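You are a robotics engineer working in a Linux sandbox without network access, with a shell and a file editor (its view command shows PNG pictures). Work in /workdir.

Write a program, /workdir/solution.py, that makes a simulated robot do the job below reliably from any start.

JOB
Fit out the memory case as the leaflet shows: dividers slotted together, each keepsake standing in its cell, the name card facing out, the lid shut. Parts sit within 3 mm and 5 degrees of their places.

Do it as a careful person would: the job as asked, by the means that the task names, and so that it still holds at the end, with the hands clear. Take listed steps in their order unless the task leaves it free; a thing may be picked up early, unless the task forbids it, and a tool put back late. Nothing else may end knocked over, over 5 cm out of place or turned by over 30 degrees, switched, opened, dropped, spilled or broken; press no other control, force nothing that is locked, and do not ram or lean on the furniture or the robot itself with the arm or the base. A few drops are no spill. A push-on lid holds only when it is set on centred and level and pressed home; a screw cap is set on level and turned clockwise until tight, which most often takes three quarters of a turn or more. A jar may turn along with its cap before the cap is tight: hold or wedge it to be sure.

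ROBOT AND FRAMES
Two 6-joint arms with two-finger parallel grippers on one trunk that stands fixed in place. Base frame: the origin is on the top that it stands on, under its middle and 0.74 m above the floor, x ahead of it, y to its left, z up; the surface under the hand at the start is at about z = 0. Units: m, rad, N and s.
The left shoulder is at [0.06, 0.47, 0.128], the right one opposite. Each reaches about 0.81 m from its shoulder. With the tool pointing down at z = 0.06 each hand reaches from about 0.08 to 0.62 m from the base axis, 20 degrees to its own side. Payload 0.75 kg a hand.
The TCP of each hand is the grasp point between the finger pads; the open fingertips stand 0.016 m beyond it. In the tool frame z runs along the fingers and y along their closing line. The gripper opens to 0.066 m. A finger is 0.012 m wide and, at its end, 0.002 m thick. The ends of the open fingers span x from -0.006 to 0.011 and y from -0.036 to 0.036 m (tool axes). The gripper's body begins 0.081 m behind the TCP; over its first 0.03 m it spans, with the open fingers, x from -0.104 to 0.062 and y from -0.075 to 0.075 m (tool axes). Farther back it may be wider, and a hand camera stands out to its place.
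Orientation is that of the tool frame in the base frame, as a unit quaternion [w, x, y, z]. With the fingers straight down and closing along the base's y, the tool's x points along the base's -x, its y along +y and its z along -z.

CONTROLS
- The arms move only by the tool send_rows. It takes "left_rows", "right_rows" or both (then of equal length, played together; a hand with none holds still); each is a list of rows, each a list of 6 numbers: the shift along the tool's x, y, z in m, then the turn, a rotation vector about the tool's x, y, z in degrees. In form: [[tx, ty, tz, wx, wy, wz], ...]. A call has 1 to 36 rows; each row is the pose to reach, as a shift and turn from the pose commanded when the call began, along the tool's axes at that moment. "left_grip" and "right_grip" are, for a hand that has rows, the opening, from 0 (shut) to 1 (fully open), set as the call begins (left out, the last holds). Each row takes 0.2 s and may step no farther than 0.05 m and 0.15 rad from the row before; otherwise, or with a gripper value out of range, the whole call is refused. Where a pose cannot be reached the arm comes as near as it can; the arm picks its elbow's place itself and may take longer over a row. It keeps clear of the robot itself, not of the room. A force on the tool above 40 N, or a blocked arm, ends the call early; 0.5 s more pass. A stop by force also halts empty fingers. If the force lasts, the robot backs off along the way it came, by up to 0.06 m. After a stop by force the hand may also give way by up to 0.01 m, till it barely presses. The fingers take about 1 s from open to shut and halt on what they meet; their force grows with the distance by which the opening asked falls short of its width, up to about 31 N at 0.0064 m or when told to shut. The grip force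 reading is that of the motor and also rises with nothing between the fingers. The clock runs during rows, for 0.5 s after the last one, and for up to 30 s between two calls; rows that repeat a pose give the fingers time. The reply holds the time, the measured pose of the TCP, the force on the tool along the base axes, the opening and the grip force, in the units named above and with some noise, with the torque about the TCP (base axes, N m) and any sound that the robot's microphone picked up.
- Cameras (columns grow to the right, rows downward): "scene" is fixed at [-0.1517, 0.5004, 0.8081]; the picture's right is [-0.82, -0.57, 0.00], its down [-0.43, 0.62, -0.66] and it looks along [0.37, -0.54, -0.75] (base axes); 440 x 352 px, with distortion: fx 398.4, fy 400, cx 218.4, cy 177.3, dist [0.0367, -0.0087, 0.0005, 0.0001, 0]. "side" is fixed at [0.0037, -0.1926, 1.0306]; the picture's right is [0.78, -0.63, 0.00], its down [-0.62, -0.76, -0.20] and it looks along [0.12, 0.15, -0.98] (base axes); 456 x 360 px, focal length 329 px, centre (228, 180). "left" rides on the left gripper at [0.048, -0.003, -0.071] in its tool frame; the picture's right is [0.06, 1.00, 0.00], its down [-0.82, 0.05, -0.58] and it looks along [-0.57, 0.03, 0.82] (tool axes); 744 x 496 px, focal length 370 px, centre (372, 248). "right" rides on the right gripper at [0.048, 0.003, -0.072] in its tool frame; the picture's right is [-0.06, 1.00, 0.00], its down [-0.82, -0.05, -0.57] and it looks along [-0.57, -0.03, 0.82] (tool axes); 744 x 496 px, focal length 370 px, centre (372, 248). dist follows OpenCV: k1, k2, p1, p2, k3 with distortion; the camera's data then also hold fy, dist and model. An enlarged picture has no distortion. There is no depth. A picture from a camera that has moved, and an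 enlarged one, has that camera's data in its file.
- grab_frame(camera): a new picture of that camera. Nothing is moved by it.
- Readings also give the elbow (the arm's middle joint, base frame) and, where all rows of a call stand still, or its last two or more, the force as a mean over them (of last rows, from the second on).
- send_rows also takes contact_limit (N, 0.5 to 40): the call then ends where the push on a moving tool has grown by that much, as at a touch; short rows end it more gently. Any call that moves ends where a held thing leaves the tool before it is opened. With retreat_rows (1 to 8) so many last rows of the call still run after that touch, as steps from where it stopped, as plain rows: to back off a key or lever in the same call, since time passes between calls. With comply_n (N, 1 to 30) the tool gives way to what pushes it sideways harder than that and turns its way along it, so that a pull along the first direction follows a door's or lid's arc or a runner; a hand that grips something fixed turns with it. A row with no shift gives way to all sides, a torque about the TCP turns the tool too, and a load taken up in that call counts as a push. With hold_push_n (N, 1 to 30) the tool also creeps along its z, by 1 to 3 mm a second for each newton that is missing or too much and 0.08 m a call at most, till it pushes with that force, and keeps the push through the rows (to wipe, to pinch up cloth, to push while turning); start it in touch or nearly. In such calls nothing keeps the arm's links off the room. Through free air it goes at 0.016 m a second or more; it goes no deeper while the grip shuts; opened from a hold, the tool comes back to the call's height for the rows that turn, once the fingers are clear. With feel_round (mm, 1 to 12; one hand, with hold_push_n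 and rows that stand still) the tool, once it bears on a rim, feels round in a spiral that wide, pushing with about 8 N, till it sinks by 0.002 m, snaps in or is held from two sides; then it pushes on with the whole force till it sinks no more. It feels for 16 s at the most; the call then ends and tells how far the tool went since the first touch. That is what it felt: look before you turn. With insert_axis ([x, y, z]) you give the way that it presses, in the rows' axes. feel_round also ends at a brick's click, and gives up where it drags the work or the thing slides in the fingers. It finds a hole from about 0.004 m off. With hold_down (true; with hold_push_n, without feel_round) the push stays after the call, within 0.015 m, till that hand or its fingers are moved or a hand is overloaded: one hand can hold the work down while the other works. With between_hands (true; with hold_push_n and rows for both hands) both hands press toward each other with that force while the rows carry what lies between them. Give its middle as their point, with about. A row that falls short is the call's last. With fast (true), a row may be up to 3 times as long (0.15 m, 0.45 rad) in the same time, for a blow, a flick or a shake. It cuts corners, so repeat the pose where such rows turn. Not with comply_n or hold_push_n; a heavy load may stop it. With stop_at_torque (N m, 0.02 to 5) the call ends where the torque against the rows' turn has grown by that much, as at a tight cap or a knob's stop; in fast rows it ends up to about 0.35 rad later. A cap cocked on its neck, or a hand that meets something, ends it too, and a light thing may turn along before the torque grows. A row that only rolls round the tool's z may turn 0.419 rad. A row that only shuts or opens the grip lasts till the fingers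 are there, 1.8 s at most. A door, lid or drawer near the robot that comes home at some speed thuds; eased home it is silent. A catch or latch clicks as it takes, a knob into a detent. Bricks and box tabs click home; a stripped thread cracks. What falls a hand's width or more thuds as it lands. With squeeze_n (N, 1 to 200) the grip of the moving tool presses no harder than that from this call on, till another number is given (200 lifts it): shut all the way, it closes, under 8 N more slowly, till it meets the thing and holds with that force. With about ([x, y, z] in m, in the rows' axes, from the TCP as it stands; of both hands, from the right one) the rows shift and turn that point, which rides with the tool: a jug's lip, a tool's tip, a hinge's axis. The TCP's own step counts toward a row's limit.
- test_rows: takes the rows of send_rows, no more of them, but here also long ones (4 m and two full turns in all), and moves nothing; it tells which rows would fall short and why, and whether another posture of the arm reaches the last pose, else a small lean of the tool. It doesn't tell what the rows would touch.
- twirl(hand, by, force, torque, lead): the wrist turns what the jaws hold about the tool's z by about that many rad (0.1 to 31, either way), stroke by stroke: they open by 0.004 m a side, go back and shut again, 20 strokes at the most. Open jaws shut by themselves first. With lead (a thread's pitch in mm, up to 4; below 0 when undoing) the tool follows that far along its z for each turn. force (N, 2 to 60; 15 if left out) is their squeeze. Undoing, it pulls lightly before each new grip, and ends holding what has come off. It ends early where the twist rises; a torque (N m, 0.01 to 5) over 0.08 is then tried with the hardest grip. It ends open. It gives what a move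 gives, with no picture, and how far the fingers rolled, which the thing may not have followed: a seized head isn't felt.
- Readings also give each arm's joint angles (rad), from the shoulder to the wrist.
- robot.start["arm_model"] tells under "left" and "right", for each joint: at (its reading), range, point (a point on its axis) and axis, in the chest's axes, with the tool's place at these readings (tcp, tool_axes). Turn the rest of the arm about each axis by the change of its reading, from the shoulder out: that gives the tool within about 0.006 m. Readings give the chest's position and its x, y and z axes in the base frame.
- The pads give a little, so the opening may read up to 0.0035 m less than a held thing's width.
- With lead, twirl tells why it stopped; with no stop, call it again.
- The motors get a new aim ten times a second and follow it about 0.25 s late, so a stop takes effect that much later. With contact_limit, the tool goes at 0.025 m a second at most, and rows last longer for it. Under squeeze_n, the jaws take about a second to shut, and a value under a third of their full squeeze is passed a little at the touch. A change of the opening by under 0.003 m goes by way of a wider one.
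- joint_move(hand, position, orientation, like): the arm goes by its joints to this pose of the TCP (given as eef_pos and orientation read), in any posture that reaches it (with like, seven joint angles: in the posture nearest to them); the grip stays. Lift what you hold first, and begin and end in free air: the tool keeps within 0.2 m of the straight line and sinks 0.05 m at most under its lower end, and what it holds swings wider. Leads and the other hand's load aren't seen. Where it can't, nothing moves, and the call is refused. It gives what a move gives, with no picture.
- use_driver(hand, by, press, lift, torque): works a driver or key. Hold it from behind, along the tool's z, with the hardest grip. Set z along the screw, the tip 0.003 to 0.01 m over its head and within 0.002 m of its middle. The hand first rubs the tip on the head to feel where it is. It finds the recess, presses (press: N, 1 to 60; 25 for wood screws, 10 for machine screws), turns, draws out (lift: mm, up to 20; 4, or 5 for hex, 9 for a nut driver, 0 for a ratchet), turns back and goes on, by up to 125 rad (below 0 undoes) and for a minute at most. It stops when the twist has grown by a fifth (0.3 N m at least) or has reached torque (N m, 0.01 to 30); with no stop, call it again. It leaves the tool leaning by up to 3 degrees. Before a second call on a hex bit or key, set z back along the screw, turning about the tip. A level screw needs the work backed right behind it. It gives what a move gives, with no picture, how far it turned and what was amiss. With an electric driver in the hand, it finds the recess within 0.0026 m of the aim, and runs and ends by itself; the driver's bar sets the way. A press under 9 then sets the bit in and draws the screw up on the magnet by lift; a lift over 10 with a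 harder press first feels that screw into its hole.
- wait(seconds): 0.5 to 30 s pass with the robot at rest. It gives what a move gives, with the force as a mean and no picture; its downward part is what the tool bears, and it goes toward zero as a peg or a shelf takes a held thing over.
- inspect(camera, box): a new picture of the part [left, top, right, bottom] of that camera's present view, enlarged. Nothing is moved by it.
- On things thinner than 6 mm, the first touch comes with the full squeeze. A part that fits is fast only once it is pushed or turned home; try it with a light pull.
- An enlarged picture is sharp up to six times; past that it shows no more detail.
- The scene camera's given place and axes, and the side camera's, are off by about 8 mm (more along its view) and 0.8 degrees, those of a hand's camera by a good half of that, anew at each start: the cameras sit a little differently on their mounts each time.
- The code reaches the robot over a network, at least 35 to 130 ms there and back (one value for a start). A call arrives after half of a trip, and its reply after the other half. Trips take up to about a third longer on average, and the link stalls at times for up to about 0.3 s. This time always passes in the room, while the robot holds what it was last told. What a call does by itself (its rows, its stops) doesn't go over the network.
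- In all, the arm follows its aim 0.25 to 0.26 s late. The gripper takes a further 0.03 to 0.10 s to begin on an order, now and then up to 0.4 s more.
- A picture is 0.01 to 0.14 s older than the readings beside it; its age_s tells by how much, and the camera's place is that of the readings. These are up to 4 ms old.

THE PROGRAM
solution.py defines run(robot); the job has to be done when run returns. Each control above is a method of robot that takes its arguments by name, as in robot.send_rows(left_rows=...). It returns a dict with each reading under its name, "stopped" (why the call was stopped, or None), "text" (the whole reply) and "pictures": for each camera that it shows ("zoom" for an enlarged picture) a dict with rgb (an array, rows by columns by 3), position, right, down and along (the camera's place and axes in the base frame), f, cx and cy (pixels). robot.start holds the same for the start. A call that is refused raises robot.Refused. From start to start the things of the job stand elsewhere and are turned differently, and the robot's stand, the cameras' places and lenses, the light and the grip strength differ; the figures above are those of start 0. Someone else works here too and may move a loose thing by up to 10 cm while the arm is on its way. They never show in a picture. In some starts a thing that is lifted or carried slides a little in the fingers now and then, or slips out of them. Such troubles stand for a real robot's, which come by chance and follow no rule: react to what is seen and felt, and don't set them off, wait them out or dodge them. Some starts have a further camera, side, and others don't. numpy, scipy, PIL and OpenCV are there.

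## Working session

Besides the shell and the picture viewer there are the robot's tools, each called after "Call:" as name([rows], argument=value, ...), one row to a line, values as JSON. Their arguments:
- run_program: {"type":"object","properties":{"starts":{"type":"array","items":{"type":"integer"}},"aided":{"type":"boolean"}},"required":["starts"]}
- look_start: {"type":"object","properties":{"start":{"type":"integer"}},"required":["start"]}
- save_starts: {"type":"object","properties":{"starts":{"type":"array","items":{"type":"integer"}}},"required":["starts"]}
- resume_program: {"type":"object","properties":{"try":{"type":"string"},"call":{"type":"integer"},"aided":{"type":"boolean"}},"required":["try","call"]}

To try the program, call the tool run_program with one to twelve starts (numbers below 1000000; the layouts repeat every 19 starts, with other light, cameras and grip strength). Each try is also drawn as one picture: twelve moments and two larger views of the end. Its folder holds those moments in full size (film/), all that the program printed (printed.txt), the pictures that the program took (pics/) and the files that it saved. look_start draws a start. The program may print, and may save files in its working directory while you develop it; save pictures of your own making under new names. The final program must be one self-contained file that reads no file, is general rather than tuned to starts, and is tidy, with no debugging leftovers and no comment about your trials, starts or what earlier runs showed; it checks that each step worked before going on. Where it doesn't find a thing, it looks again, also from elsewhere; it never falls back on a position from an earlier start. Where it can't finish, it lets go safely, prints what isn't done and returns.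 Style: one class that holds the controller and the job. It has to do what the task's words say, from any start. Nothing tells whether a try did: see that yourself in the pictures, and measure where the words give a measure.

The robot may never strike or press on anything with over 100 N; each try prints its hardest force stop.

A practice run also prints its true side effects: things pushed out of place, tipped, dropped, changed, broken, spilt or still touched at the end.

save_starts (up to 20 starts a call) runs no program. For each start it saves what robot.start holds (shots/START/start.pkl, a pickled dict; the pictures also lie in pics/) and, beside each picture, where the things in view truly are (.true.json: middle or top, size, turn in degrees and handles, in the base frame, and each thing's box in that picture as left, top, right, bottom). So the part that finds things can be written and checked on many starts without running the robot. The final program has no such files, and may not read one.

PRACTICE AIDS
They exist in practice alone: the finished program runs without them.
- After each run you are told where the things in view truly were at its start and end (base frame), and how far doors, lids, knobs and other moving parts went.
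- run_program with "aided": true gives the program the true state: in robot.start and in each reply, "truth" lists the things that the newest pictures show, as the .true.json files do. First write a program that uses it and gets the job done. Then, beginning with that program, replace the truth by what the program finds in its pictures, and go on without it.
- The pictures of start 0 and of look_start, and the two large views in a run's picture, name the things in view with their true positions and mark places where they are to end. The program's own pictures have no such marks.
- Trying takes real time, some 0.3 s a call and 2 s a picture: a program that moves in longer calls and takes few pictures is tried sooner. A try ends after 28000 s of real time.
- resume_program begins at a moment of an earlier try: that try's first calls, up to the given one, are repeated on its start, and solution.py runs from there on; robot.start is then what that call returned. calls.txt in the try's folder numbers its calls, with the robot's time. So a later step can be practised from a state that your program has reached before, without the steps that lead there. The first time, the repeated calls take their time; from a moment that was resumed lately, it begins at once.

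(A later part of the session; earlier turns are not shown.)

```bash
cd /workdir; cat tmp/off.py; cat tmp/mont.py; cat build.py; ls runs/030_start102/pics/*.png | xargs -n1 basename | tr '\n' ' ' | cut -c1100-; sed -n 255,306p runs/030_start102/calls.txt | tr '\n' ';'; cat runs/030_start102/pics/321_right.json
```

```text
# offline: rebuild a job from a saved view
import sys; sys.path.insert(0,'/workdir/tmp')
from dbg import *
class Fake:
    def __init__(s,start): s.start=start
def forms(n):
    if n=='board': return board_shape()
    if n=='case': return case_shape()
    if n in PARTS: return PARTS[n][0]
    if n=='lid': return LID
    if n in FIXTURES: return FIXTURES[n][0]
    if n in KEEPSAKES: return KEEPSAKES[n][0]
    return None
def load(run,k,cls=MemoryCaseJob):
    j=cls(Fake(pickle.load(open(f'/workdir/runs/{run}/start.pkl','rb'))))
    d,st=pickle.load(open(f'/workdir/runs/{run}/v{k:03d}.pkl','rb'))
    v=NS(**d); v.rgb=cv2.imdecode(d['rgb'],1).astype(np.float32); v.hidden=cv2.imdecode(d['hidden'],0)
    if 'fingers' in d: v.fingers=cv2.imdecode(d['fingers'],0)
    j.now=st['now']; j.st=st; j.fallen=dict(st.get('fallen',{}))
    for n,b in st['bodies'].items(): j.bodies[n]=NS(**{'seat':None,'width':0,**b}); j.bodies[n].shape=forms(n)
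    for h,a in st['arms'].items():
        vars(j.arms[h]).update(a); arm=j.arms[h]
        if arm.fixes: arm.gain=np.linalg.inv(j.kinship(arm.fixes,arm.fixes)+block_diag(*[f.covariance for f in arm.fixes]))
    return j,v
import cv2,numpy as np,sys
def mont(files,out,cols=2,scale=1.0,label=True):
    ims=[]
    for f in files:
        rot=f.endswith('@')
        im=cv2.imread(f.rstrip('@'))
        if im is None: print('missing',f); continue
        if rot: im=np.ascontiguousarray(im[::-1,::-1])
        if scale!=1: im=cv2.resize(im,None,fx=scale,fy=scale,interpolation=cv2.INTER_AREA if scale<1 else cv2.INTER_CUBIC)
        if label: cv2.putText(im,f.split('/')[-1][:-4],(4,14),0,0.5,(0,255,255),1)
        ims.append(im)
    H=max(i.shape[0] for i in ims); W=max(i.shape[1] for i in ims)
    rows=(len(ims)+cols-1)//cols
    M=np.zeros((H*rows,W*cols,3),np.uint8)
    for k,i in enumerate(ims): M[k//cols*H:k//cols*H+i.shape[0],k%cols*W:k%cols*W+i.shape[1]]=i
    cv2.imwrite(out,M)
if __name__=='__main__':
    mont(sys.argv[4:],sys.argv[1],int(sys.argv[2]),float(sys.argv[3]))
import glob,sys
src=''.join(open(f).read() for f in sorted(glob.glob('/workdir/src/[0-9]*.py')))
open('/workdir/tmp/job.py','w').write(src)
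for extra in sys.argv[1:]: src+='\n\n'+open(extra).read()
open('/workdir/solution.py','w').write(src)
7_right.png 319_right.png 321_right.png 328_right.png 339_right.png 343_left.png 346_left.png 349_left.png 351_left.png 354_left.png 356_left.png 359_left.png 361_left.png 364_left.png 366_left.png 369_left.png 371_left.png 375_left.png 377_left.png 379_left.png 382_left.png 384_left.png 387_left.png 389_left.png 392_left.png 394_left.png 397_left.png 399_left.png 401_left.png 403_left.png 406_left.png 409_left.png 411_left.png 414_left.png 416_left.png 418_left.png 421_left.png 423_left.png 425_left.png 428_left.png 430_left.png 432_left.png 434_left.png 
255 386.0 s send_rows;256 386.1 s grab_frame;257 391.4 s send_rows;258 391.5 s grab_frame;259 393.1 s send_rows;260 393.2 s grab_frame;261 395.1 s send_rows;262 396.3 s send_rows;263 397.2 s send_rows;264 398.6 s send_rows;265 399.7 s send_rows;266 402.5 s send_rows;267 402.6 s grab_frame;268 404.3 s send_rows;269 406.0 s send_rows;270 407.1 s send_rows;271 408.1 s send_rows;272 409.8 s send_rows;273 411.1 s send_rows;274 411.2 s grab_frame;275 432.1 s send_rows;276 432.2 s grab_frame;277 434.0 s send_rows;278 434.2 s grab_frame;279 441.4 s send_rows;280 441.6 s grab_frame;281 442.9 s send_rows;282 443.0 s grab_frame;283 444.7 s send_rows;284 446.0 s send_rows;285 447.6 s send_rows;286 448.7 s send_rows;287 455.8 s send_rows;288 456.0 s grab_frame;289 457.6 s send_rows;290 458.4 s send_rows;291 460.1 s send_rows;292 461.0 s send_rows;293 461.8 s send_rows;294 462.7 s send_rows;295 463.8 s send_rows;296 464.8 s send_rows;297 466.5 s send_rows;298 467.8 s send_rows;299 468.0 s grab_frame;300 488.1 s send_rows;301 492.3 s send_rows;302 492.5 s grab_frame;303 517.5 s send_rows;304 517.6 s grab_frame;305 550.7 s send_rows;306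 550.8 s grab_frame;{"position": [0.5127, -0.2451, 0.1214], "right": [0.873, 0.4873, -0.0176], "down": [0.4045, -0.7035, 0.5844], "along": [0.2724, -0.5174, -0.8113], "f": 369.7, "cx": 372.0, "cy": 248.0, "age_s": 0.017}
```

View /workdir/runs/030_start102/film.png

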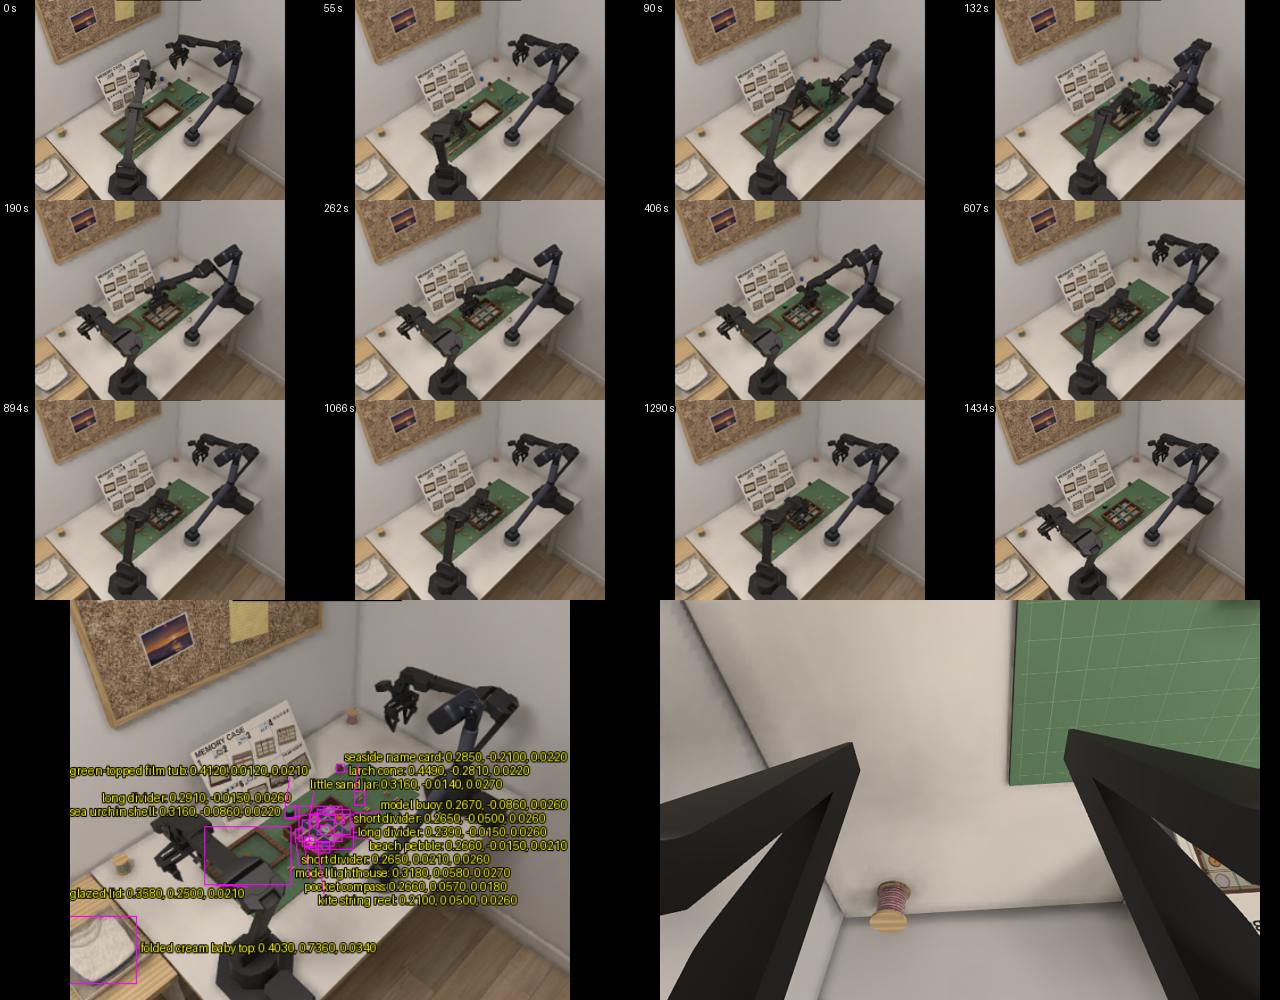

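View /workdir/runs/030_start6003/film.png

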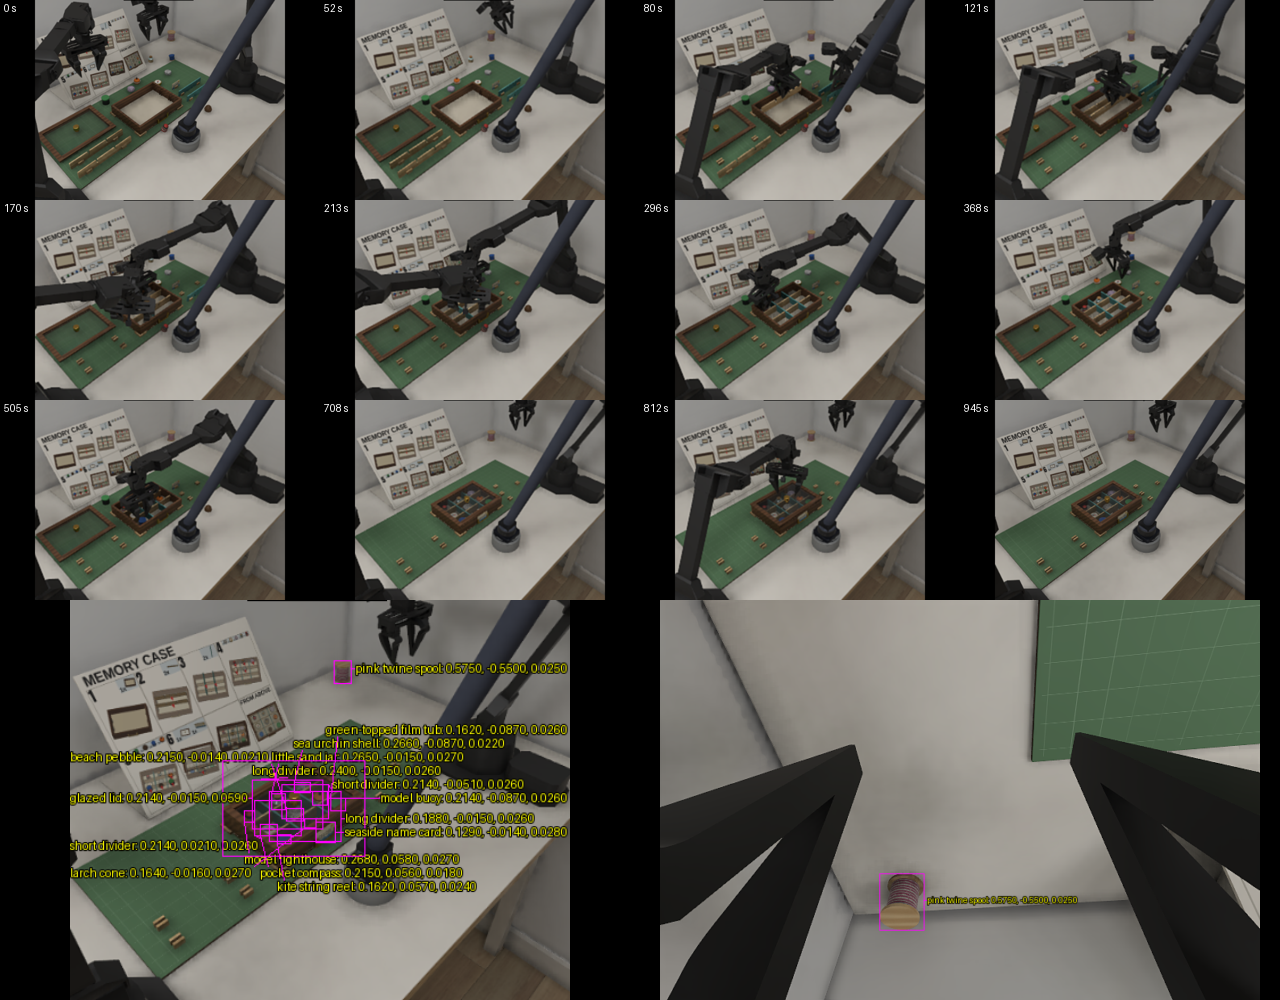

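```bash
cd /workdir; P=runs/030_start102/pics; python3 tmp/mont.py tmp/m1.png 3 0.75 $P/319_right.png $P/321_right.png $P/328_right.png $P/339_right.png $P/343_left.png $P/346_left.png $P/349_left.png $P/351_left.png $P/354_left.png; cat tmp/t54.py; cat tmp/dev.py tmp/aid.py tmp/e7.py tmp/e10.py; sed -n 1,60p tmp/dbg.py
```

```text
import sys; sys.path.insert(0,'/workdir/tmp')
from off import *
L=pickle.load(open('/workdir/runs/031_start101/log.pkl','rb'))[1]
for e in L[-6:-1]:
    r=e[3]; print(e[0],e[1],[ (k,len(v)) for k,v in e[2].items() if 'rows' in k],r['time'],r['right_eef_pos'],r['right_joint angles'],r['right_elbow'],r['right_ft_force'],r['right_ft_torque'])
j,v=load('031_start101',26)
st,hand,goal,a,k=pickle.load(open('/workdir/runs/031_start101/travel.pkl','rb'))
j.now=st['now']
for n,b in st['bodies'].items(): j.bodies[n]=NS(**b); j.bodies[n].shape=forms(n)
for h,a in st['arms'].items():
    vars(j.arms[h]).update(a); arm=j.arms[h]; arm.gain=np.linalg.inv(j.kinship(arm.fixes,arm.fixes)+block_diag(*[f.covariance for f in arm.fixes]))
print(j.arms[hand].range.T)
def follow(hand,path,**o):
    other=j.present_hull('left')
    for q in path:
        T=nudge(j.forward(hand,q)[0],j.misreading(hand,q)[0]); b=j.hull(hand,T,q,.066)
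        print(q.round(2),(T[:3,3]*1000).round(),round(j.room(b,j.bodies)*1000),round(j.room(b)*1000),round(j.apart(b,other)*1000))
    return True
j.follow=follow; j.travel(hand,goal)
import pickle, os, time, traceback
np.set_printoptions(precision=2, suppress=True, linewidth=200)
def mm(d): d = np.asarray(d); return np.r_[d[:3] * 1000, d[3:] / DEG].round(2)
def draw(v, label=''):
    im = np.clip(v.rgb[..., ::-1], 0, 255).astype(np.uint8).copy()
    cs, _ = cv2.findContours(v.hidden, cv2.RETR_LIST, cv2.CHAIN_APPROX_NONE); cv2.drawContours(im, cs, -1, (255, 0, 255), 1)
    S = getattr(v, 'samples', None)
    if S is not None:
        for p, t, ok in zip(S.uv, S.tangent, S.found):
            cv2.line(im, tuple((((p - t) + .5) * 16 - 8).astype(int)), tuple((((p + t) + .5) * 16 - 8).astype(int)), (0, 255, 0) if ok else (0, 0, 255), 1, cv2.LINE_AA, 4)
    for P, c in getattr(v, 'marks', []):
        cv2.polylines(im, [(np.asarray(P) * 16).astype(np.int32)], True, c, 1, cv2.LINE_AA, 4)
    im = np.ascontiguousarray(im[::-1, ::-1]) if v.camera in HANDS else im
    cv2.putText(im, label, (4, 14), 0, .5, (0, 255, 255), 1)
    return im
class Counter:
    def __init__(s, robot): s.r = robot; s.start = robot.start; s.truth = {t["name"]: t for t in robot.start.get("truth", [])}; s.fresh = set(); s.n = 0; s.Refused = robot.Refused; s.log = []
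    def __getattr__(s, k):
        def f(**a):
            s.n += 1; r = getattr(s.r, k)(**a)
            if k == 'send_rows' and (r['stopped'] or 'out of reach' in r['text']):
                print(f'   [call {s.n} ended early: {r["stopped"]}', *[l for l in r['text'].split('\n') if 'reach' in l], ']')
            snd = [l for l in r['text'].split('\n') if 'sound' in l.lower() or 'heard' in l.lower()]
            if snd: print(f'   [call {s.n}]', snd)
            if r.get('pictures') and 'truth' in r: s.truth.update({t['name']: t for t in r['truth']}); s.fresh = {t['name'] for t in r['truth']}
            s.log.append((s.n, k, a, {x: y for x, y in r.items() if x != 'pictures'}))
            return r
        return f
class Dev(MemoryCaseJob):
    nv = 0; last = None
    def __init__(s, robot):
        super().__init__(Counter(robot)); s.t0 = time.time(); s.fixlog = []
    def flush(s):
        v = s.last
        if v is None: return
        cv2.imwrite(f'v{v.number:03d}.jpg', draw(v, f'{v.number} {v.camera} call {v.call} {getattr(s, "stage", "")}'), [1, 92])
        s.last = None
    def hand_view(s, hand, picture):
        s.flush(); v = super().hand_view(hand, picture); s.nv += 1; v.number = s.nv; v.call = s.robot.n; s.last = v
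        d = dict(vars(v)); d['rgb'] = cv2.imencode('.png', v.rgb.astype(np.uint8))[1]; d['hidden'] = cv2.imencode('.png', v.hidden)[1]; d['fingers'] = cv2.imencode('.png', v.fingers)[1]
        pickle.dump((d, s.state()), open(f'v{v.number:03d}.pkl', 'wb'))
        return v
    def learn(s, hand, q, error, cov):
        s.fixlog.append((hand, q, error, cov, s.misreading(hand, q, True), s.arms[hand].aim, s.nv, s.arms[hand].held)); super().learn(hand, q, error, cov)
    def state(s):
        d = {k: v for k, v in vars(s).items() if k not in ('robot', 'last', 'fixlog', 'bodies', 'arms', 'now', 't0')}
        d['truth'] = dict(s.robot.truth); d['fresh'] = s.robot.fresh
        d['now'] = {k: v for k, v in s.now.items() if k != 'pictures'}
        d['bodies'] = {n: {k: v for k, v in vars(b).items() if k != 'shape'} for n, b in s.bodies.items()}
        d['arms'] = {h: {k: v for k, v in vars(a).items() if k != 'gain'} for h, a in s.arms.items()}
        return d
    def finish(s):
        s.flush(); pickle.dump((s.fixlog, s.robot.log), open('log.pkl', 'wb'))
        print('calls', s.robot.n, 'views', s.nv, 'robot time', s.now['time'], 'real', round(time.time() - s.t0))
def run(robot):
    pickle.dump(robot.start, open('start.pkl', 'wb'))
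    j = Dev(robot)
    try: main(j)
    except Exception: print(traceback.format_exc())
    j.finish()
def true_pose(t,o,board):
    "pose of a keepsake's base in my world from truth t; o = true board origin"
    p=np.array(t['centre'])-o; h=t['size'][2]
    if t['tilt']:
        out=np.array([MAT_X[0]*MM-p[0],p[0]-MAT_X[1]*MM,MAT_Y[0]*MM-p[1],p[1]-MAT_Y[1]*MM]); d=np.array([[-1,0,0],[1,0,0],[0,-1,0],[0,1,0]])[out.argmax()]
        R=rot(np.cross([0,0,1],d)*t['tilt']*DEG); return board@pose(p-R[:,2]*h/2,R)
    z=min((0,MAT_Z*MM,FLOOR_Z*MM),key=lambda z:abs(z-p[2]+h/2))
    return board@pose([p[0],p[1],z])
KN={'lighthouse':'model lighthouse','sand jar':'little sand jar','shell':'sea urchin shell','compass':'pocket compass','pebble':'beach pebble','buoy':'model buoy','reel':'kite string reel','larch cone':'larch cone','film tub':'green-topped film tub'}
def origin(j):
    L=[t for t in j.robot.start['truth'] if t['name']=='long divider']
    if not L: return np.array([.265,-.015,0])
    return np.array([min(t['centre'][0] for t in L)+.080,L[0]['centre'][1]-.260,0])
def tpose(j,n): return true_pose(j.robot.truth[KN[n]],origin(j),j.bodies['board'].T)
def terr(j,n):
    "true minus believed position (mm), from the aided truth"
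    if n not in j.bodies: return None
    try:
        if n in KN:
            if KN[n] not in j.robot.fresh: return 'unseen'
            return mm(delta(tpose(j,n),j.bodies[n].T))[:3].round(1).tolist(),'tilt',j.robot.truth[KN[n]]['tilt']
        if n=='lid':
            t=j.robot.truth['glazed lid']; p=apply(j.bodies['board'].T,np.array(t['centre'])-origin(j))
            return ((p-apply(j.bodies[n].T,[0,0,.01525]))*1000).round(1).tolist(),'tilt',t['tilt']
    except KeyError: return ''
def _evidence(j,part,name,T,least):
    t,s,w=(v[0] for v in j.likeness(part,FORMS[name],T[None])); j.fit_note=name,t,t/max(s,1),s/max(w,1); return MemoryCaseJob.evidence(j,part,name,T,least)
def tilt_of(j,n): return round(np.degrees(np.arccos(np.clip(j.bodies[n].T[2,2],-1,1)))) if n in j.bodies else None
def _sight(j,hand,name):
    j.fit_note=None; d=MemoryCaseJob.sight(j,hand,name)
    f=j.fit_note
    print(f'   sight v{j.nv} moved {d*1000:.1f}',np.round(f[1:],2).tolist() if f else getattr(j.last,'support',{}).get(name),'tilt',tilt_of(j,name),'off',round(j.off_seat(name)*1000,1),terr(j,name) or '','' if getattr(j.last,'located',1) else 'UNLOCATED'); return d
def _take_hold(j,hand,name,hold,width):
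    off=mm(delta(j.where(hand),j.bodies[name].T@hold))
    try: MemoryCaseJob.take_hold(j,hand,name,hold,width)
    finally: print('   grasp',hand,round(j.now[hand+'_opening']*1000,1),'of',round(width*1000,1),j.now[hand+'_grasp_force'],off,'pitch',round(np.degrees(np.arccos(-hold[2,2]))),'call',j.robot.n)
def _watch(j,hand,name,*a,**k):
    r=MemoryCaseJob.watch(j,hand,name,*a,**k); j.sup=j.last.support[name].round(); 
    if not r: print('      NOT SEEN',j.sup,'located',j.last.located,'v',j.nv)
    return r
def _measure(j,hand,name):
    g=j.bodies[name].grasp; MemoryCaseJob.measure_part(j,hand,name); print('      change',mm(delta(inv(g)@j.bodies[name].grasp,np.eye(4))).round(1),end='')
def _feet(j,name,seat):
    o=MemoryCaseJob.feet(j,name,seat); print('      ',o.round(1).tolist(),j.sup,'c',j.robot.n,'v',j.nv); return o
def _mlid(j,hand,seat):
    o=MemoryCaseJob.measure_lid(j,hand,seat); print('      ',o.round(1).tolist(),j.sup,'c',j.robot.n,'v',j.nv); return o
def _release(j,hand,width,**k):
    n=j.arms[hand].held
    if n in KEEPSAKES: print('   put',(apply(inv(j.bodies['case'].T@SEATS[n]),j.bodies[n].T[:3,3])*1000).round(1),'tilt',tilt_of(j,n),round(j.now[hand+'_opening']*1000,1),j.now[hand+'_ft_force'],'call',j.robot.n)
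    MemoryCaseJob.release(j,hand,width,**k)
Dev.evidence=_evidence; Dev.take_hold=_take_hold; Dev.watch=_watch; Dev.measure_part=_measure; Dev.feet=_feet; Dev.measure_lid=_mlid; Dev.release=_release
def _spot(j,view,names):
    names=list(names); MemoryCaseJob.spot(j,view,names)
    print(f'   spot v{j.nv} {view.camera}','' if getattr(view,'located',1) else 'UNLOCATED',[(n,terr(j,n)) for n in names if n in j.bodies])
def _step(j,name):
    j.stage=name; print(name,'call',j.robot.n,'t',j.now['time']); return MemoryCaseJob.do_step(j,name)
Dev.sight=_sight; Dev.spot=_spot; Dev.do_step=_step
def main(j): j.run()
# stop at the first mishap and dump the state
import traceback
def _travel(j,hand,goal,*a,**k):
    now=j.now; st=j.state()
    try: return MemoryCaseJob.travel(j,hand,goal,*a,**k)
    except Trouble as t:
        print('TRAVEL FAILED',hand,t,'moved' if j.now is not now else 'not moved',goal[:3,3].round(3),'v',j.nv,j.now['text'][:200]); pickle.dump((st,hand,goal,a,k),open('travel.pkl','wb')); raise
def _step3(j,name):
    j.stage=name; print(name,'call',j.robot.n,'t',j.now['time'])
    if name not in list(PARTS)[:2]: raise Hopeless('enough')
    try: j.fit_part(name)
    except Trouble: print(traceback.format_exc()[-900:]); pickle.dump(j.state(),open('end.pkl','wb')); raise Hopeless('first mishap')
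Dev.travel=_travel; Dev.do_step=_step3; Dev.let_go=lambda j:None
import sys; sys.path.insert(0,'/workdir/tmp')
from job import *
import pickle,json,glob,time
np.set_printoptions(precision=3,suppress=True,linewidth=200)
def draw(v,S=None,z=1,gain=1.0):
    im=np.clip(v.rgb[...,::-1]*gain,0,255).astype(np.uint8)
    cs,_=cv2.findContours(v.hidden,cv2.RETR_LIST,cv2.CHAIN_APPROX_NONE); im=im.copy(); cv2.drawContours(im,cs,-1,(255,0,255),1)
    im=cv2.resize(im,None,fx=z,fy=z,interpolation=cv2.INTER_CUBIC)
    S=getattr(v,'samples',None) if S is None else S
    if S is not None:
        for p,t,ok in zip(S.uv,S.tangent,S.found):
            cv2.line(im,tuple((((p-t*1.2)+.5)*z*16-8).astype(int)),tuple((((p+t*1.2)+.5)*z*16-8).astype(int)),(0,255,0) if ok else (0,0,255),1,cv2.LINE_AA,4)
    return np.ascontiguousarray(im[::-1,::-1]) if v.camera in HANDS else im
def sheet(ims,out,cols=3,scale=1.0):
    ims=[cv2.resize(i,None,fx=scale,fy=scale,interpolation=cv2.INTER_AREA) for i in ims]
    H=max(i.shape[0] for i in ims); W=max(i.shape[1] for i in ims); M=np.zeros((H*((len(ims)+cols-1)//cols),W*cols,3),np.uint8)
    for k,i in enumerate(ims): M[k//cols*H:k//cols*H+i.shape[0],k%cols*W:k%cols*W+i.shape[1]]=i
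    cv2.imwrite(out,M)
def truth(s):
    T={}
    for f in sorted(glob.glob(f'/workdir/shots/{s}/pics/*.true.json')):
        for t in json.load(open(f))['things']: T[(t['name'],tuple(t['centre']))]=t
    return list(T.values())
def mm(d): d=np.asarray(d); return np.r_[d[:3]*1000,d[3:]/DEG].round(2)
```

View /workdir/tmp/m1.png

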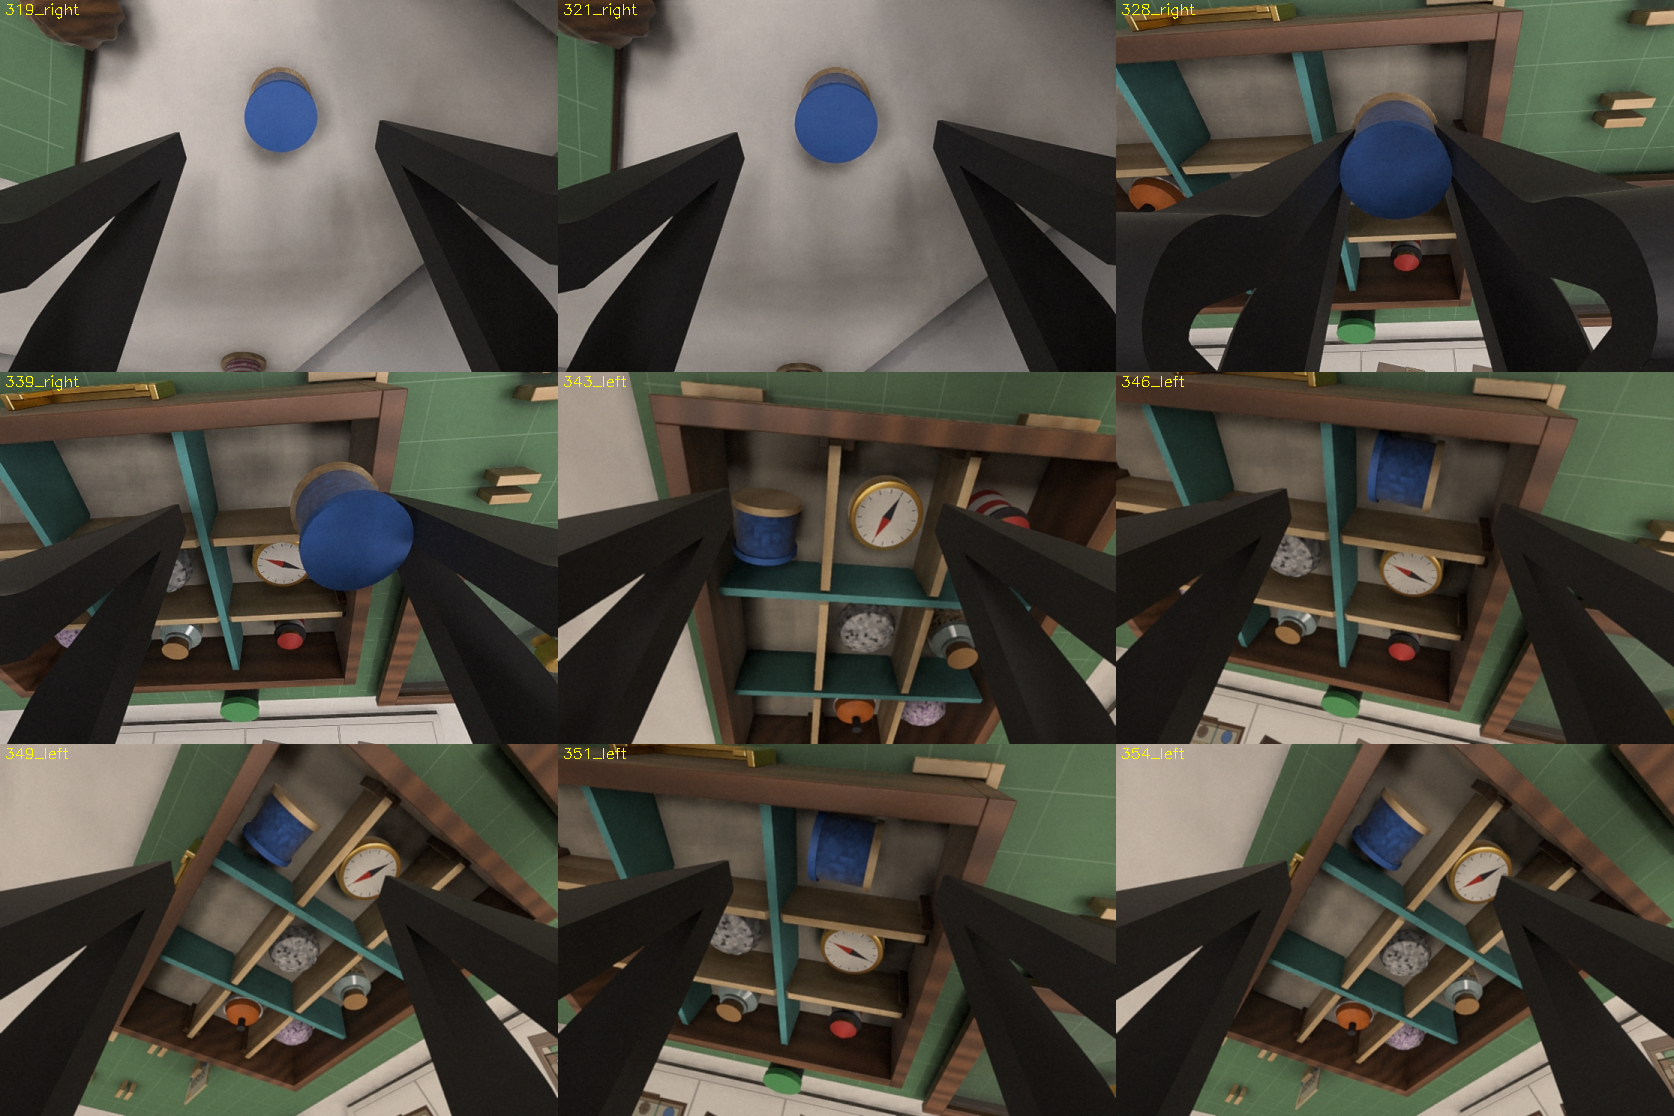

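```bash
cd /workdir; cat src/40_vision.py | sed -n 1,375p
```

```text
    # ------------------------------------------------------------ pictures

    @staticmethod
    def make_view(camera, picture):
        rgb, f, cx, cy = picture["rgb"], picture["f"], picture["cx"], picture["cy"]
        if "dist" in picture:
            given = np.array([[f, 0, cx - 0.5], [0, picture["fy"], cy - 0.5], [0, 0, 1]])
            plain = np.array([[f, 0, cx - 0.5], [0, f, cy - 0.5], [0, 0, 1]])
            rgb = cv2.undistort(rgb, given, np.array(picture["dist"]), None, plain)
        axes = Rotation.from_matrix(np.transpose([picture["right"], picture["down"], picture["along"]]))
        T = pose(picture["position"], axes.as_matrix())
        return NS(camera=camera, rgb=rgb.astype(np.float32), f=f, centre=np.array([cx - 0.5, cy - 0.5]),
                  size=np.array(rgb.shape[1::-1]), given=T, T=T, hidden=np.zeros(rgb.shape[:2], np.uint8))

    @staticmethod
    def project(view, P, T=None):
        """Pixels and depths of points."""
        C = apply(inv(view.T if T is None else T), P)
        return view.centre + view.f * C[..., :2] / np.maximum(C[..., 2:], 1e-3), C[..., 2]

    @staticmethod
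    def rays(view, uv):
        return np.concatenate([(uv - view.centre) / view.f, np.ones(uv.shape[:-1] + (1,))], -1) @ view.T[:3, :3].T

    @staticmethod
    def read_at(image, uv, outside=0):
        """The picture's values at pixels uv, whose shape is (n, m, 2)."""
        return cv2.remap(image, uv.astype(np.float32), None, cv2.INTER_LINEAR, borderValue=(outside,) * 3)

    def calibrate(self, hand, view):
        """Finds how the camera sits on the hand, from the edges of the open fingers."""
        P, along, side = [], [], []
        for s in SIGNS:
            corner = (FINGER + [0, FULL_OPEN / 2, 0]) * [1, s, 1]
            for a, b, count in ((0, 1, 30), (1, 2, 8), (3, 4, 25)):
                P.append(corner[a] + np.linspace(0.12, 0.88, count)[:, None] * (corner[b] - corner[a]))
                along += [corner[b] - corner[a]] * count
                side += [s] * count
        P, along, side = np.vstack(P), np.array(along), np.array(side)
        grey, d, prior = cv2.GaussianBlur(view.rgb.mean(2), (0, 0), 0.7), np.zeros(6), np.linalg.inv(spread(3.5, 0.4))
        for reach in (45, 35, 25, 10, 4, 3):
            uv = self.project(view, P, nudge(MOUNT[hand], d))[0]
            tangent = self.project(view, P + along * MM, nudge(MOUNT[hand], d))[0] - uv
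            normal = tangent[:, ::-1] * [1, -1] * (side / np.linalg.norm(tangent, axis=1))[:, None]
            offsets = np.arange(-reach - 4, reach + 5.0)
            line = self.read_at(grey, uv[:, None] + offsets[:, None] * normal[:, None])
            slope = gaussian_filter1d(line, 1, order=1)
            step = (slope / (gaussian_filter1d(line, 1.5) + 8) * (np.roll(line, 4, 1) < 80))[:, 4:-4]
            best, row = step.argmax(1), np.arange(len(P))
            edge = uv + (offsets + self.peak_shift(slope))[row, best + 4][:, None] * normal
            seen = (step[row, best] > 0.1) & (uv > 5).all(1) & (uv < view.size - 5).all(1)

            def misfit(change):
                return ((self.project(view, P, nudge(MOUNT[hand], change))[0] - edge) * normal).sum(1)[seen]
            for _ in range(6):
                r = misfit(d)
                J = np.stack([(misfit(d + e * 1e-5) - r) / 1e-5 for e in np.eye(6)], 1)
                scale = max(2 * np.median(np.abs(r)), 0.5)
                weighted = J.T * 0.3 / (scale ** 2 + r ** 2)
                d = d - np.linalg.solve(weighted @ J + prior, weighted @ r + prior @ d)
        self.arms[hand].mount = nudge(MOUNT[hand], d)
        return (np.abs(misfit(d)) < 0.6).sum() > 0.75 * len(P)

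    @staticmethod
    def peak_shift(curve):
        """For each sample of each row, how far off the top of the parabola through its neighbours is."""
        before, after = np.roll(curve, 1, 1), np.roll(curve, -1, 1)
        return np.clip(0.5 * (before - after) / np.minimum(before - 2 * curve + after, -1e-6), -0.5, 0.5)

    def snap(self, camera, points=None):
        """A picture with its expected pose; enlarged round the given points, if any."""
        arm = self.arms[camera]
        if points is None:
            picture = self.robot.grab_frame(camera=camera)["pictures"][camera]
        else:
            whole = self.make_view(camera, self.robot.start["pictures"][camera])
            uv = self.project(whole, points, self.where(camera) @ arm.mount)[0]
            half = whole.size / 2 * np.clip(((np.ptp(uv, axis=0) + 30) / whole.size).max(), 0.2, 0.95)
            middle = np.clip((uv.min(0) + uv.max(0)) / 2, half, whole.size - half)
            box = np.r_[middle - half, middle + half].round().astype(int).tolist()
            picture = self.robot.inspect(camera=camera, box=box)["pictures"]["zoom"]
        return self.hand_view(camera, picture)

    def hand_view(self, hand, picture):
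        arm, view = self.arms[hand], self.make_view(hand, picture)
        view.read = view.given @ inv(arm.given_mount)
        view.q = self.inverse(hand, view.read, self.reading(hand)[1])
        error, view.doubt = self.misreading(hand, view.q, doubt=True)
        view.pivot = nudge(view.read, error)[:3, 3]
        view.T = nudge(view.read, error) @ arm.mount
        view.fingers = self.finger_pixels(view, self.now[hand + "_opening"])
        view.hidden = cv2.dilate(view.fingers | self.robot_pixels(view), np.ones((9, 9), np.uint8))
        return view

    def finger_pixels(self, view, width):
        outline = np.vstack([FINGER[0] + 0.5 * (FINGER[0] - FINGER[1]), FINGER,
                             [[0.0172, 0.02, -0.026], [0.018, 0.07, -0.03], [-0.01, 0.07, -0.05]]])
        mask = np.zeros_like(view.hidden)
        for s in SIGNS:
            uv = self.project(view, (outline + [0, width / 2, 0]) * [1, s, 1], self.arms[view.camera].mount)[0]
            cv2.fillPoly(mask, [uv.round().astype(np.int32)], 1)
        return mask

    @staticmethod
    def robot_pixels(view):
        """Large dark grey patches: the arms."""
        smooth = cv2.GaussianBlur(view.rgb, (0, 0), 1.2)
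        top = smooth.max(2)
        dark = ((top < 75) & (top - smooth.min(2) < 7 + 0.12 * top)).astype(np.uint8)
        _, label, stats, _ = cv2.connectedComponentsWithStats(cv2.morphologyEx(dark, cv2.MORPH_OPEN, np.ones((7, 7))))
        return ((stats[:, 4] > 8000)[label] & (label > 0)).astype(np.uint8)

    # ------------------------------------------------------------ matching the model's edges

    def cast(self, origin, rays, ignore=()):
        """For each ray: the distance to the first body, that body's number, and its colour there."""
        depth, owner, colour = np.full(len(rays), np.inf), np.full(len(rays), -1), np.zeros((len(rays), 3))
        for number, (name, body) in enumerate(self.bodies.items()):
            if name in ignore:
                continue
            o, D, s = apply(inv(body.T), origin), rays @ body.T[:3, :3], body.shape
            slowness = 1 / np.where(np.abs(D) < 1e-9, 1e-9, D)
            a, b = (s.lo.min(0) - o) * slowness, (s.hi.max(0) - o) * slowness
            near = np.flatnonzero(np.minimum(a, b).max(1) < np.maximum(a, b).min(1))
            a, b = (slowness[near].T[:, :, None] * (side - o).T[:, None, :] for side in (s.lo, s.hi))
            enter = np.minimum(a, b)
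            first = enter.max(0)
            first[(first > np.maximum(a, b).min(0)) | (first < 0)] = np.inf
            box, row = first.argmin(1), np.arange(len(near))
            won = first[row, box] < depth[near]
            upward = np.abs(body.T[2, :3])[enter[:, row, box].argmax(0)] * (not s.printed)
            depth[near[won]], owner[near[won]] = first[row, box][won], number
            colour[near[won]] = (s.colour[box] * (0.5 + 0.5 * upward)[:, None])[won]
        return depth, owner, colour

    def edge_samples(self, view, names, spacing, ruled=True):
        """Points on the bodies' edges that the view should show clearly, with the colours on both sides."""
        parts = []
        for number, (name, body) in enumerate(self.bodies.items()):
            if name not in names:
                continue
            s, P = body.shape, apply(body.T, body.shape.points)
            uv, depth = self.project(view, P)
            facing = np.einsum("nij,nj->ni", s.faces, apply(inv(body.T), view.T[:3, 3]) - s.points).max(1) >= 0
            k = np.flatnonzero(facing & (depth > 0.02) & (uv > 4).all(1) & (uv < view.size - 5).all(1) & (ruled | ~s.ruled))
            tangent = self.project(view, P[k] + s.step[k] @ body.T[:3, :3].T)[0] - uv[k]
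            length = np.linalg.norm(tangent, axis=1) + 1e-9
            pick = np.diff(np.floor(np.cumsum(length / spacing / (1 + s.ruled[k]))), prepend=0) > 0
            k = k[pick]
            parts.append(dict(P=P[k], uv=uv[k], depth=depth[k], tangent=(tangent / length[:, None])[pick], ruled=s.ruled[k],
                              edge=s.edge[k] + 10000 * number, body=np.full(len(k), name, object),
                              printed=np.full(len(k), s.printed)))
        S = {key: np.concatenate([part[key] for part in parts]) for key in parts[0]}
        S["normal"] = S["tangent"][:, ::-1] * [-1, 1]

        def beside(offset):
            return self.cast(view.T[:3, 3], self.rays(view, S["uv"] + offset * S["normal"]))

        def keep(mask):
            S.update({key: value[mask] for key, value in S.items()})
        keep(view.hidden[tuple(S["uv"].round().astype(int).T[::-1])] == 0)
        (near_a, _, S["a"]), (near_b, _, S["b"]) = beside(-0.05), beside(0.05)
        ahead = np.minimum(near_a, near_b) - S["depth"]
        keep((ahead > -0.4 * MM) & (ahead < 2 * MM) & ((np.abs(S["a"] - S["b"]).max(1) < 12) == S["ruled"]))
        keep(np.all([np.abs(beside(offset)[2] - S[side]).max(1) < 12
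                     for side, offset in (("a", -1.3), ("a", -2.8), ("b", 1.3), ("b", 2.8))], 0) | S["printed"])
        return NS(**S)

    def edge_evidence(self, view, S, reach):
        """Across each sample: how well each pixel looks like the expected edge, and its exact offset."""
        offsets = np.arange(-reach - 4, reach + 5.0)
        uv = S.uv[:, None] + offsets[:, None] * S.normal[:, None]
        line = sum(self.read_at(view.rgb, uv + t * S.tangent[:, None]) for t in (-2, 0, 2)) / 3
        level = gaussian_filter1d(line.mean(2), 1.5) + 8
        mix = np.array([[1 / 6, 1 / 6, 1 / 6], [1.2, -1.2, 0], [0.5, 0.5, -1]])
        contrast = np.log((S.b + 8) / (S.a + 8)) @ mix.T
        size, mean = np.linalg.norm(contrast, axis=1)[:, None] + 1e-9, (S.a + S.b) / 2 + 8
        signal = np.einsum("nsc,nc->ns", line, contrast / size @ mix / mean * mean.mean(1)[:, None])
        ruled = S.ruled[:, None]
        curve = np.where(ruled, -gaussian_filter1d(line.mean(2), 1.2, order=2), gaussian_filter1d(signal, 1, order=1))
        curve[S.printed] = np.linalg.norm(gaussian_filter1d(line[S.printed], 1, axis=1, order=1), axis=2) / 1.7
        size[S.printed] = 0.4
        strength = curve / level * np.where(ruled, 45, 3.2 / size)
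        peak = (curve > np.roll(curve, 1, 1)) & (curve >= np.roll(curve, -1, 1)) & ~(ruled & (strength > 4))
        score = np.clip((strength - 0.12) / 0.4, 0, 1) * peak * (self.read_at(view.hidden, uv, 1) == 0)
        return score[:, 4:-4], (offsets + self.peak_shift(curve))[:, 4:-4]

    def edge_jacobian(self, view, S, names):
        """Pixels across each edge for each change of the camera ("camera") and of the named bodies."""
        slant = -((S.uv - view.centre) * S.normal).sum(1) / view.f
        pull = np.c_[S.normal, slant] * (view.f / S.depth)[:, None] @ view.T[:3, :3].T
        blocks = []
        for name in names:
            if name == "camera":
                pivot, moves = view.pivot, -np.ones(len(pull))
            else:
                pivot, moves = self.bodies[name].T[:3, 3], np.isin(S.body, [name] + self.seated() * (name == "case"))
            blocks.append(np.c_[pull, np.cross(S.P - pivot, pull)] * moves[:, None])
        return np.hstack(blocks)

    def shift(self, view, name, d):
        if name == "camera":
            view.T, view.pivot = nudge(view.T, d, view.pivot), view.pivot + d[:3]
        else:
            self.bodies[name].T = nudge(self.bodies[name].T, d)
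            for rider in self.seated():
                self.bodies[rider].T = self.bodies["case"].T @ self.bodies[rider].seat

    def seated(self):
        return [name for name, body in self.bodies.items() if body.seat is not None]

    def search(self, view, name, names, doubt):
        """Moves the camera or one body, within its doubt, to where most edges of the named bodies match."""
        total = np.zeros(6)
        for _ in range(3):
            S = self.edge_samples(view, names, 12, ruled=False)
            if len(S.P) < 8:
                break
            J = self.edge_jacobian(view, S, [name])
            reach = int(min(3 * np.sqrt(np.percentile(((J @ doubt) * J).sum(1), 80)), 80))
            if reach < 4:
                break
            score, offsets = self.edge_evidence(view, S, reach + 2)[0], np.arange(-reach - 2, reach + 3)
            mean, root, precision = np.zeros(6), np.linalg.cholesky(doubt), np.linalg.inv(doubt)
            for width in np.geomspace(max(reach / 6, 2), max(reach / 25, 1.2), 7):
                field = np.stack([(score * np.exp(-0.5 * ((offsets - o) / width) ** 2)).max(1) for o in offsets], 1)
                field[:, [0, -1]] = 0
                X = mean + self.random.standard_normal((1500, 6)) @ root.T
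                index = np.clip((X @ J.T).round().astype(int) + reach + 2, 0, len(offsets) - 1)
                value = field[np.arange(len(J)), index].sum(1) - 0.5 * ((X @ precision) * X).sum(1)
                elite = X[np.argsort(-value)[:60]]
                mean, root = elite.mean(0), np.linalg.cholesky(1.5 * np.cov(elite.T) + 1e-5 * doubt)
            self.shift(view, name, mean)
            total, doubt = total + mean, doubt * 0.06
        return total

    def match(self, view, doubts, names):
        """Fits the poses named in doubts to the edges of the named bodies.

        Returns for each fitted pose its change and covariance, and for each body how many edge
        samples were found and how many were looked for. A ruled line counts for a quarter.
        """
        steady = [name for name in names if name not in doubts or name == "case"]
        total = np.concatenate([self.search(view, name, steady if name == "camera" else [name], doubt)
                                for name, doubt in doubts.items()])
        prior = np.linalg.inv(block_diag(*doubts.values()))
        posterior, support = np.linalg.inv(prior), {name: np.zeros(2) for name in names}
        for width in (2.5, 1.5, 1.0):
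            S = self.edge_samples(view, names, 6)
            if len(S.P) < 8:
                break
            J, d, row = self.edge_jacobian(view, S, doubts), np.zeros(len(total)), np.arange(len(S.P))
            score, offset = self.edge_evidence(view, S, 7)
            _, group, count = np.unique(S.edge, return_inverse=True, return_counts=True)
            variance = 0.3 ** 2 + count[group] * (0.22 ** 2 + (0.1 * MM * view.f / S.depth) ** 2)
            for _ in range(6):
                fits = score / (1 + ((offset - (J @ d)[:, None]) / width) ** 2) ** 2
                best = fits.argmax(1)
                weighted = J.T * fits[row, best] / variance
                posterior = np.linalg.inv(weighted @ J + prior)
                d = posterior @ (weighted @ offset[row, best] - prior @ total)
            for i, name in enumerate(doubts):
                self.shift(view, name, d[6 * i:6 * i + 6])
            total += d
            S.found = (score[row, best] > 0.15) & (np.abs(offset[row, best] - J @ d) < 1.3)
            for name in names:
                own = (S.body == name) * np.where(S.ruled, 0.25, 1)
                support[name] = np.array([own @ S.found, own.sum()])
            view.samples = S
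        return {name: (total[6 * i:6 * i + 6], posterior[6 * i:6 * i + 6, 6 * i:6 * i + 6])
                for i, name in enumerate(doubts)}, support

    @staticmethod
    def shows(support, share, count=6):
        return support[0] > max(share * support[1], count)

    def locate(self, view, loose=None, least=0.55):
        """Finds the true pose of a view and, with it, of the case and the loose bodies {name: doubt}.

        What it shows about the arm is learnt. If too little of the board shows, the view keeps the
        pose that the arm gave it, and the result is False.
        """
        case, loose = self.bodies["case"], loose or {}
        names = [name for name, body in self.bodies.items() if body.sure or name in loose]
        before = {name: body.T for name, body in self.bodies.items()}, view.T, view.pivot
        for slack in (1, 4, 16):
            doubt = view.doubt * 2 * slack + spread(0.4, 0.1) * slack ** 2
            doubts = {"camera": doubt, "case": case.doubt + (slack - 1) / 3 * self.case_play(), **loose}
            fitted, view.support = self.match(view, doubts, names)
            if self.shows(sum(view.support[name] for name in names if name not in loose), least, 30):
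                break
            view.T, view.pivot = before[1:]
            for name, T in before[0].items():
                self.bodies[name].T = T
        else:
            view.support = self.match(view, loose, list(loose))[1] if loose else {}
            return False
        case.doubt = fitted["case"][1] + self.case_play() * 0.01
        change, posterior = fitted["camera"]
        covariance = np.linalg.inv(np.linalg.inv(posterior) - 0.98 * np.linalg.inv(doubt))
        error = delta(view.T @ inv(self.arms[view.camera].mount), view.read)
        self.learn(view.camera, view.q, error + covariance @ np.linalg.solve(doubt, 0.98 * change), covariance)
        return True

    @staticmethod
    def case_play():
        """The case lies flat, with a little play between its stops."""
        return np.diag([0.8 * MM, 0.8 * MM, 0.02 * MM, 1e-4, 1e-4, 0.4 * DEG]) ** 2

    def look(self, hand, loose=None, points=None):
        if self.knocks > MOST_KNOCKS or self.now["time"] > LONGEST_TIME:
            raise Hopeless("the hands keep running into things" if self.knocks > MOST_KNOCKS else "the job gets no further")
        view = self.snap(hand, points)
        view.located = self.locate(view, loose)
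        return view

    def add_body(self, name, form, T, sure=False, doubt=None):
        """sure bodies serve to locate the cameras. grasp is a body's pose in the hand, seat that in the case."""
        self.bodies[name] = NS(shape=form, T=T, sure=sure, doubt=doubt, grasp=None, width=0, seat=None)

    # ------------------------------------------------------------ finding the board and the lid

    def top_down(self, view, z):
        """The view laid onto the level plane at z: the plane's points, their tones, and which of them show."""
        P = np.dstack([GROUND, np.full(GROUND.shape[:2], z)])
        uv, depth = self.project(view, P)
        return P, self.tones(self.read_at(view.rgb, uv)), (self.read_at(view.hidden, uv, 1) == 0) & (depth > 0.02)

    @staticmethod
    def place_pattern(layers, pattern, size, yaws):
        """The level pose at which a pattern, one map of weights for each top-down layer, scores best, and that score."""
        u, v = np.meshgrid(*[np.arange(-size, size + 1, CELL)] * 2, indexing="ij")
        best = None
        for yaw in yaws:
            weights = pattern(u * np.cos(yaw * DEG) + v * np.sin(yaw * DEG), v * np.cos(yaw * DEG) - u * np.sin(yaw * DEG))
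            score = sum(cv2.filter2D(layer.astype(np.float32), -1, weight.astype(np.float32), borderType=cv2.BORDER_CONSTANT)
                        for layer, weight in zip(layers, weights))
            spot = np.unravel_index(score.argmax(), score.shape)
            if best is None or score[spot] > best[1]:
                best = at(*GROUND[spot] / MM, 0, yaw), score[spot]
        return best

    def find_board(self, views):
        """The rough pose of the board: where its outline best covers the green in the views."""
        def pattern(x, y):
            out = np.max([MAT_X[0] - x, x - MAT_X[1], MAT_Y[0] - y, y - MAT_Y[1]], 0)
            return [np.where((out > 0) | ((np.abs(x) < 90) & (np.abs(y) < 120)), -1.0 * (out < 40), 1)]
        votes = 0
        for view in views:
            _, tones, shows = self.top_down(view, MAT_Z * MM)
            votes += shows * np.where((tones[..., 1] < -0.14) & (tones[..., 2] < -0.11), 1, -0.6 * (tones[..., 0] > -0.6))
        return self.place_pattern([votes], pattern, 450, range(-180, 180, 2))[0]

    def spot_lid(self, view):
        """Looks for the lid's wooden frame anywhere in a view; if it is there, the lid becomes a body."""
        def pattern(x, y):
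            out = np.maximum(np.abs(x) - 84, np.abs(y) - 114)
            frame = np.abs(out + 8) < 7.5
            return (frame - 0.6 * (np.abs(np.abs(out + 8) - 22) < 7)) / frame.sum(), -1.0 * frame / frame.sum()
        P, tones, shows = self.top_down(view, 17 * MM)
        eye, off = view.T[:3, 3], tones - self.arms[view.camera].tint - self.tones(np.array(WALNUT))
        shows[shows] = self.cast(eye, P[shows] - eye, ["lid"])[0] > 1
        wood = (off[..., 0] < 0.6) & (np.abs(off[..., 1]) < 0.17) & (np.abs(off[..., 2]) < 0.17)
        T, score = self.place_pattern([shows & wood, shows & ~wood], pattern, 170, range(-90, 90, 3))
        if score < 0.42:
            return False
        self.add_body("lid", LID, raised(T, 5 * MM), doubt=spread([2, 2, 0.7], [0.5, 0.5, 1], T))
        seen = self.shows(self.match(view, {"lid": spread([4, 4, 1], [1, 1, 2])}, ["lid"])[1]["lid"], 0.75, 30)
        for name in ["lid"] if not seen else [n for n in KEEPSAKES if n in self.bodies and self.on_lid(self.bodies[n].T)]:
            del self.bodies[name]
        return "lid" in self.bodies

    def on_lid(self, T):
        return "lid" in self.bodies and (np.abs((inv(self.bodies["lid"].T) @ T)[:2, 3]) < LID.hi.max(0)[:2]).all()
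```

Call:
save_starts(starts=[102,6003])

```text
shots/102: start.pkl, pics/000_scene.true.json, pics/000_right.true.json, pics/000_left.true.json, pics/000_side.true.json
shots/6003: start.pkl, pics/000_scene.true.json, pics/000_right.true.json, pics/000_left.true.json, pics/000_side.true.json
```

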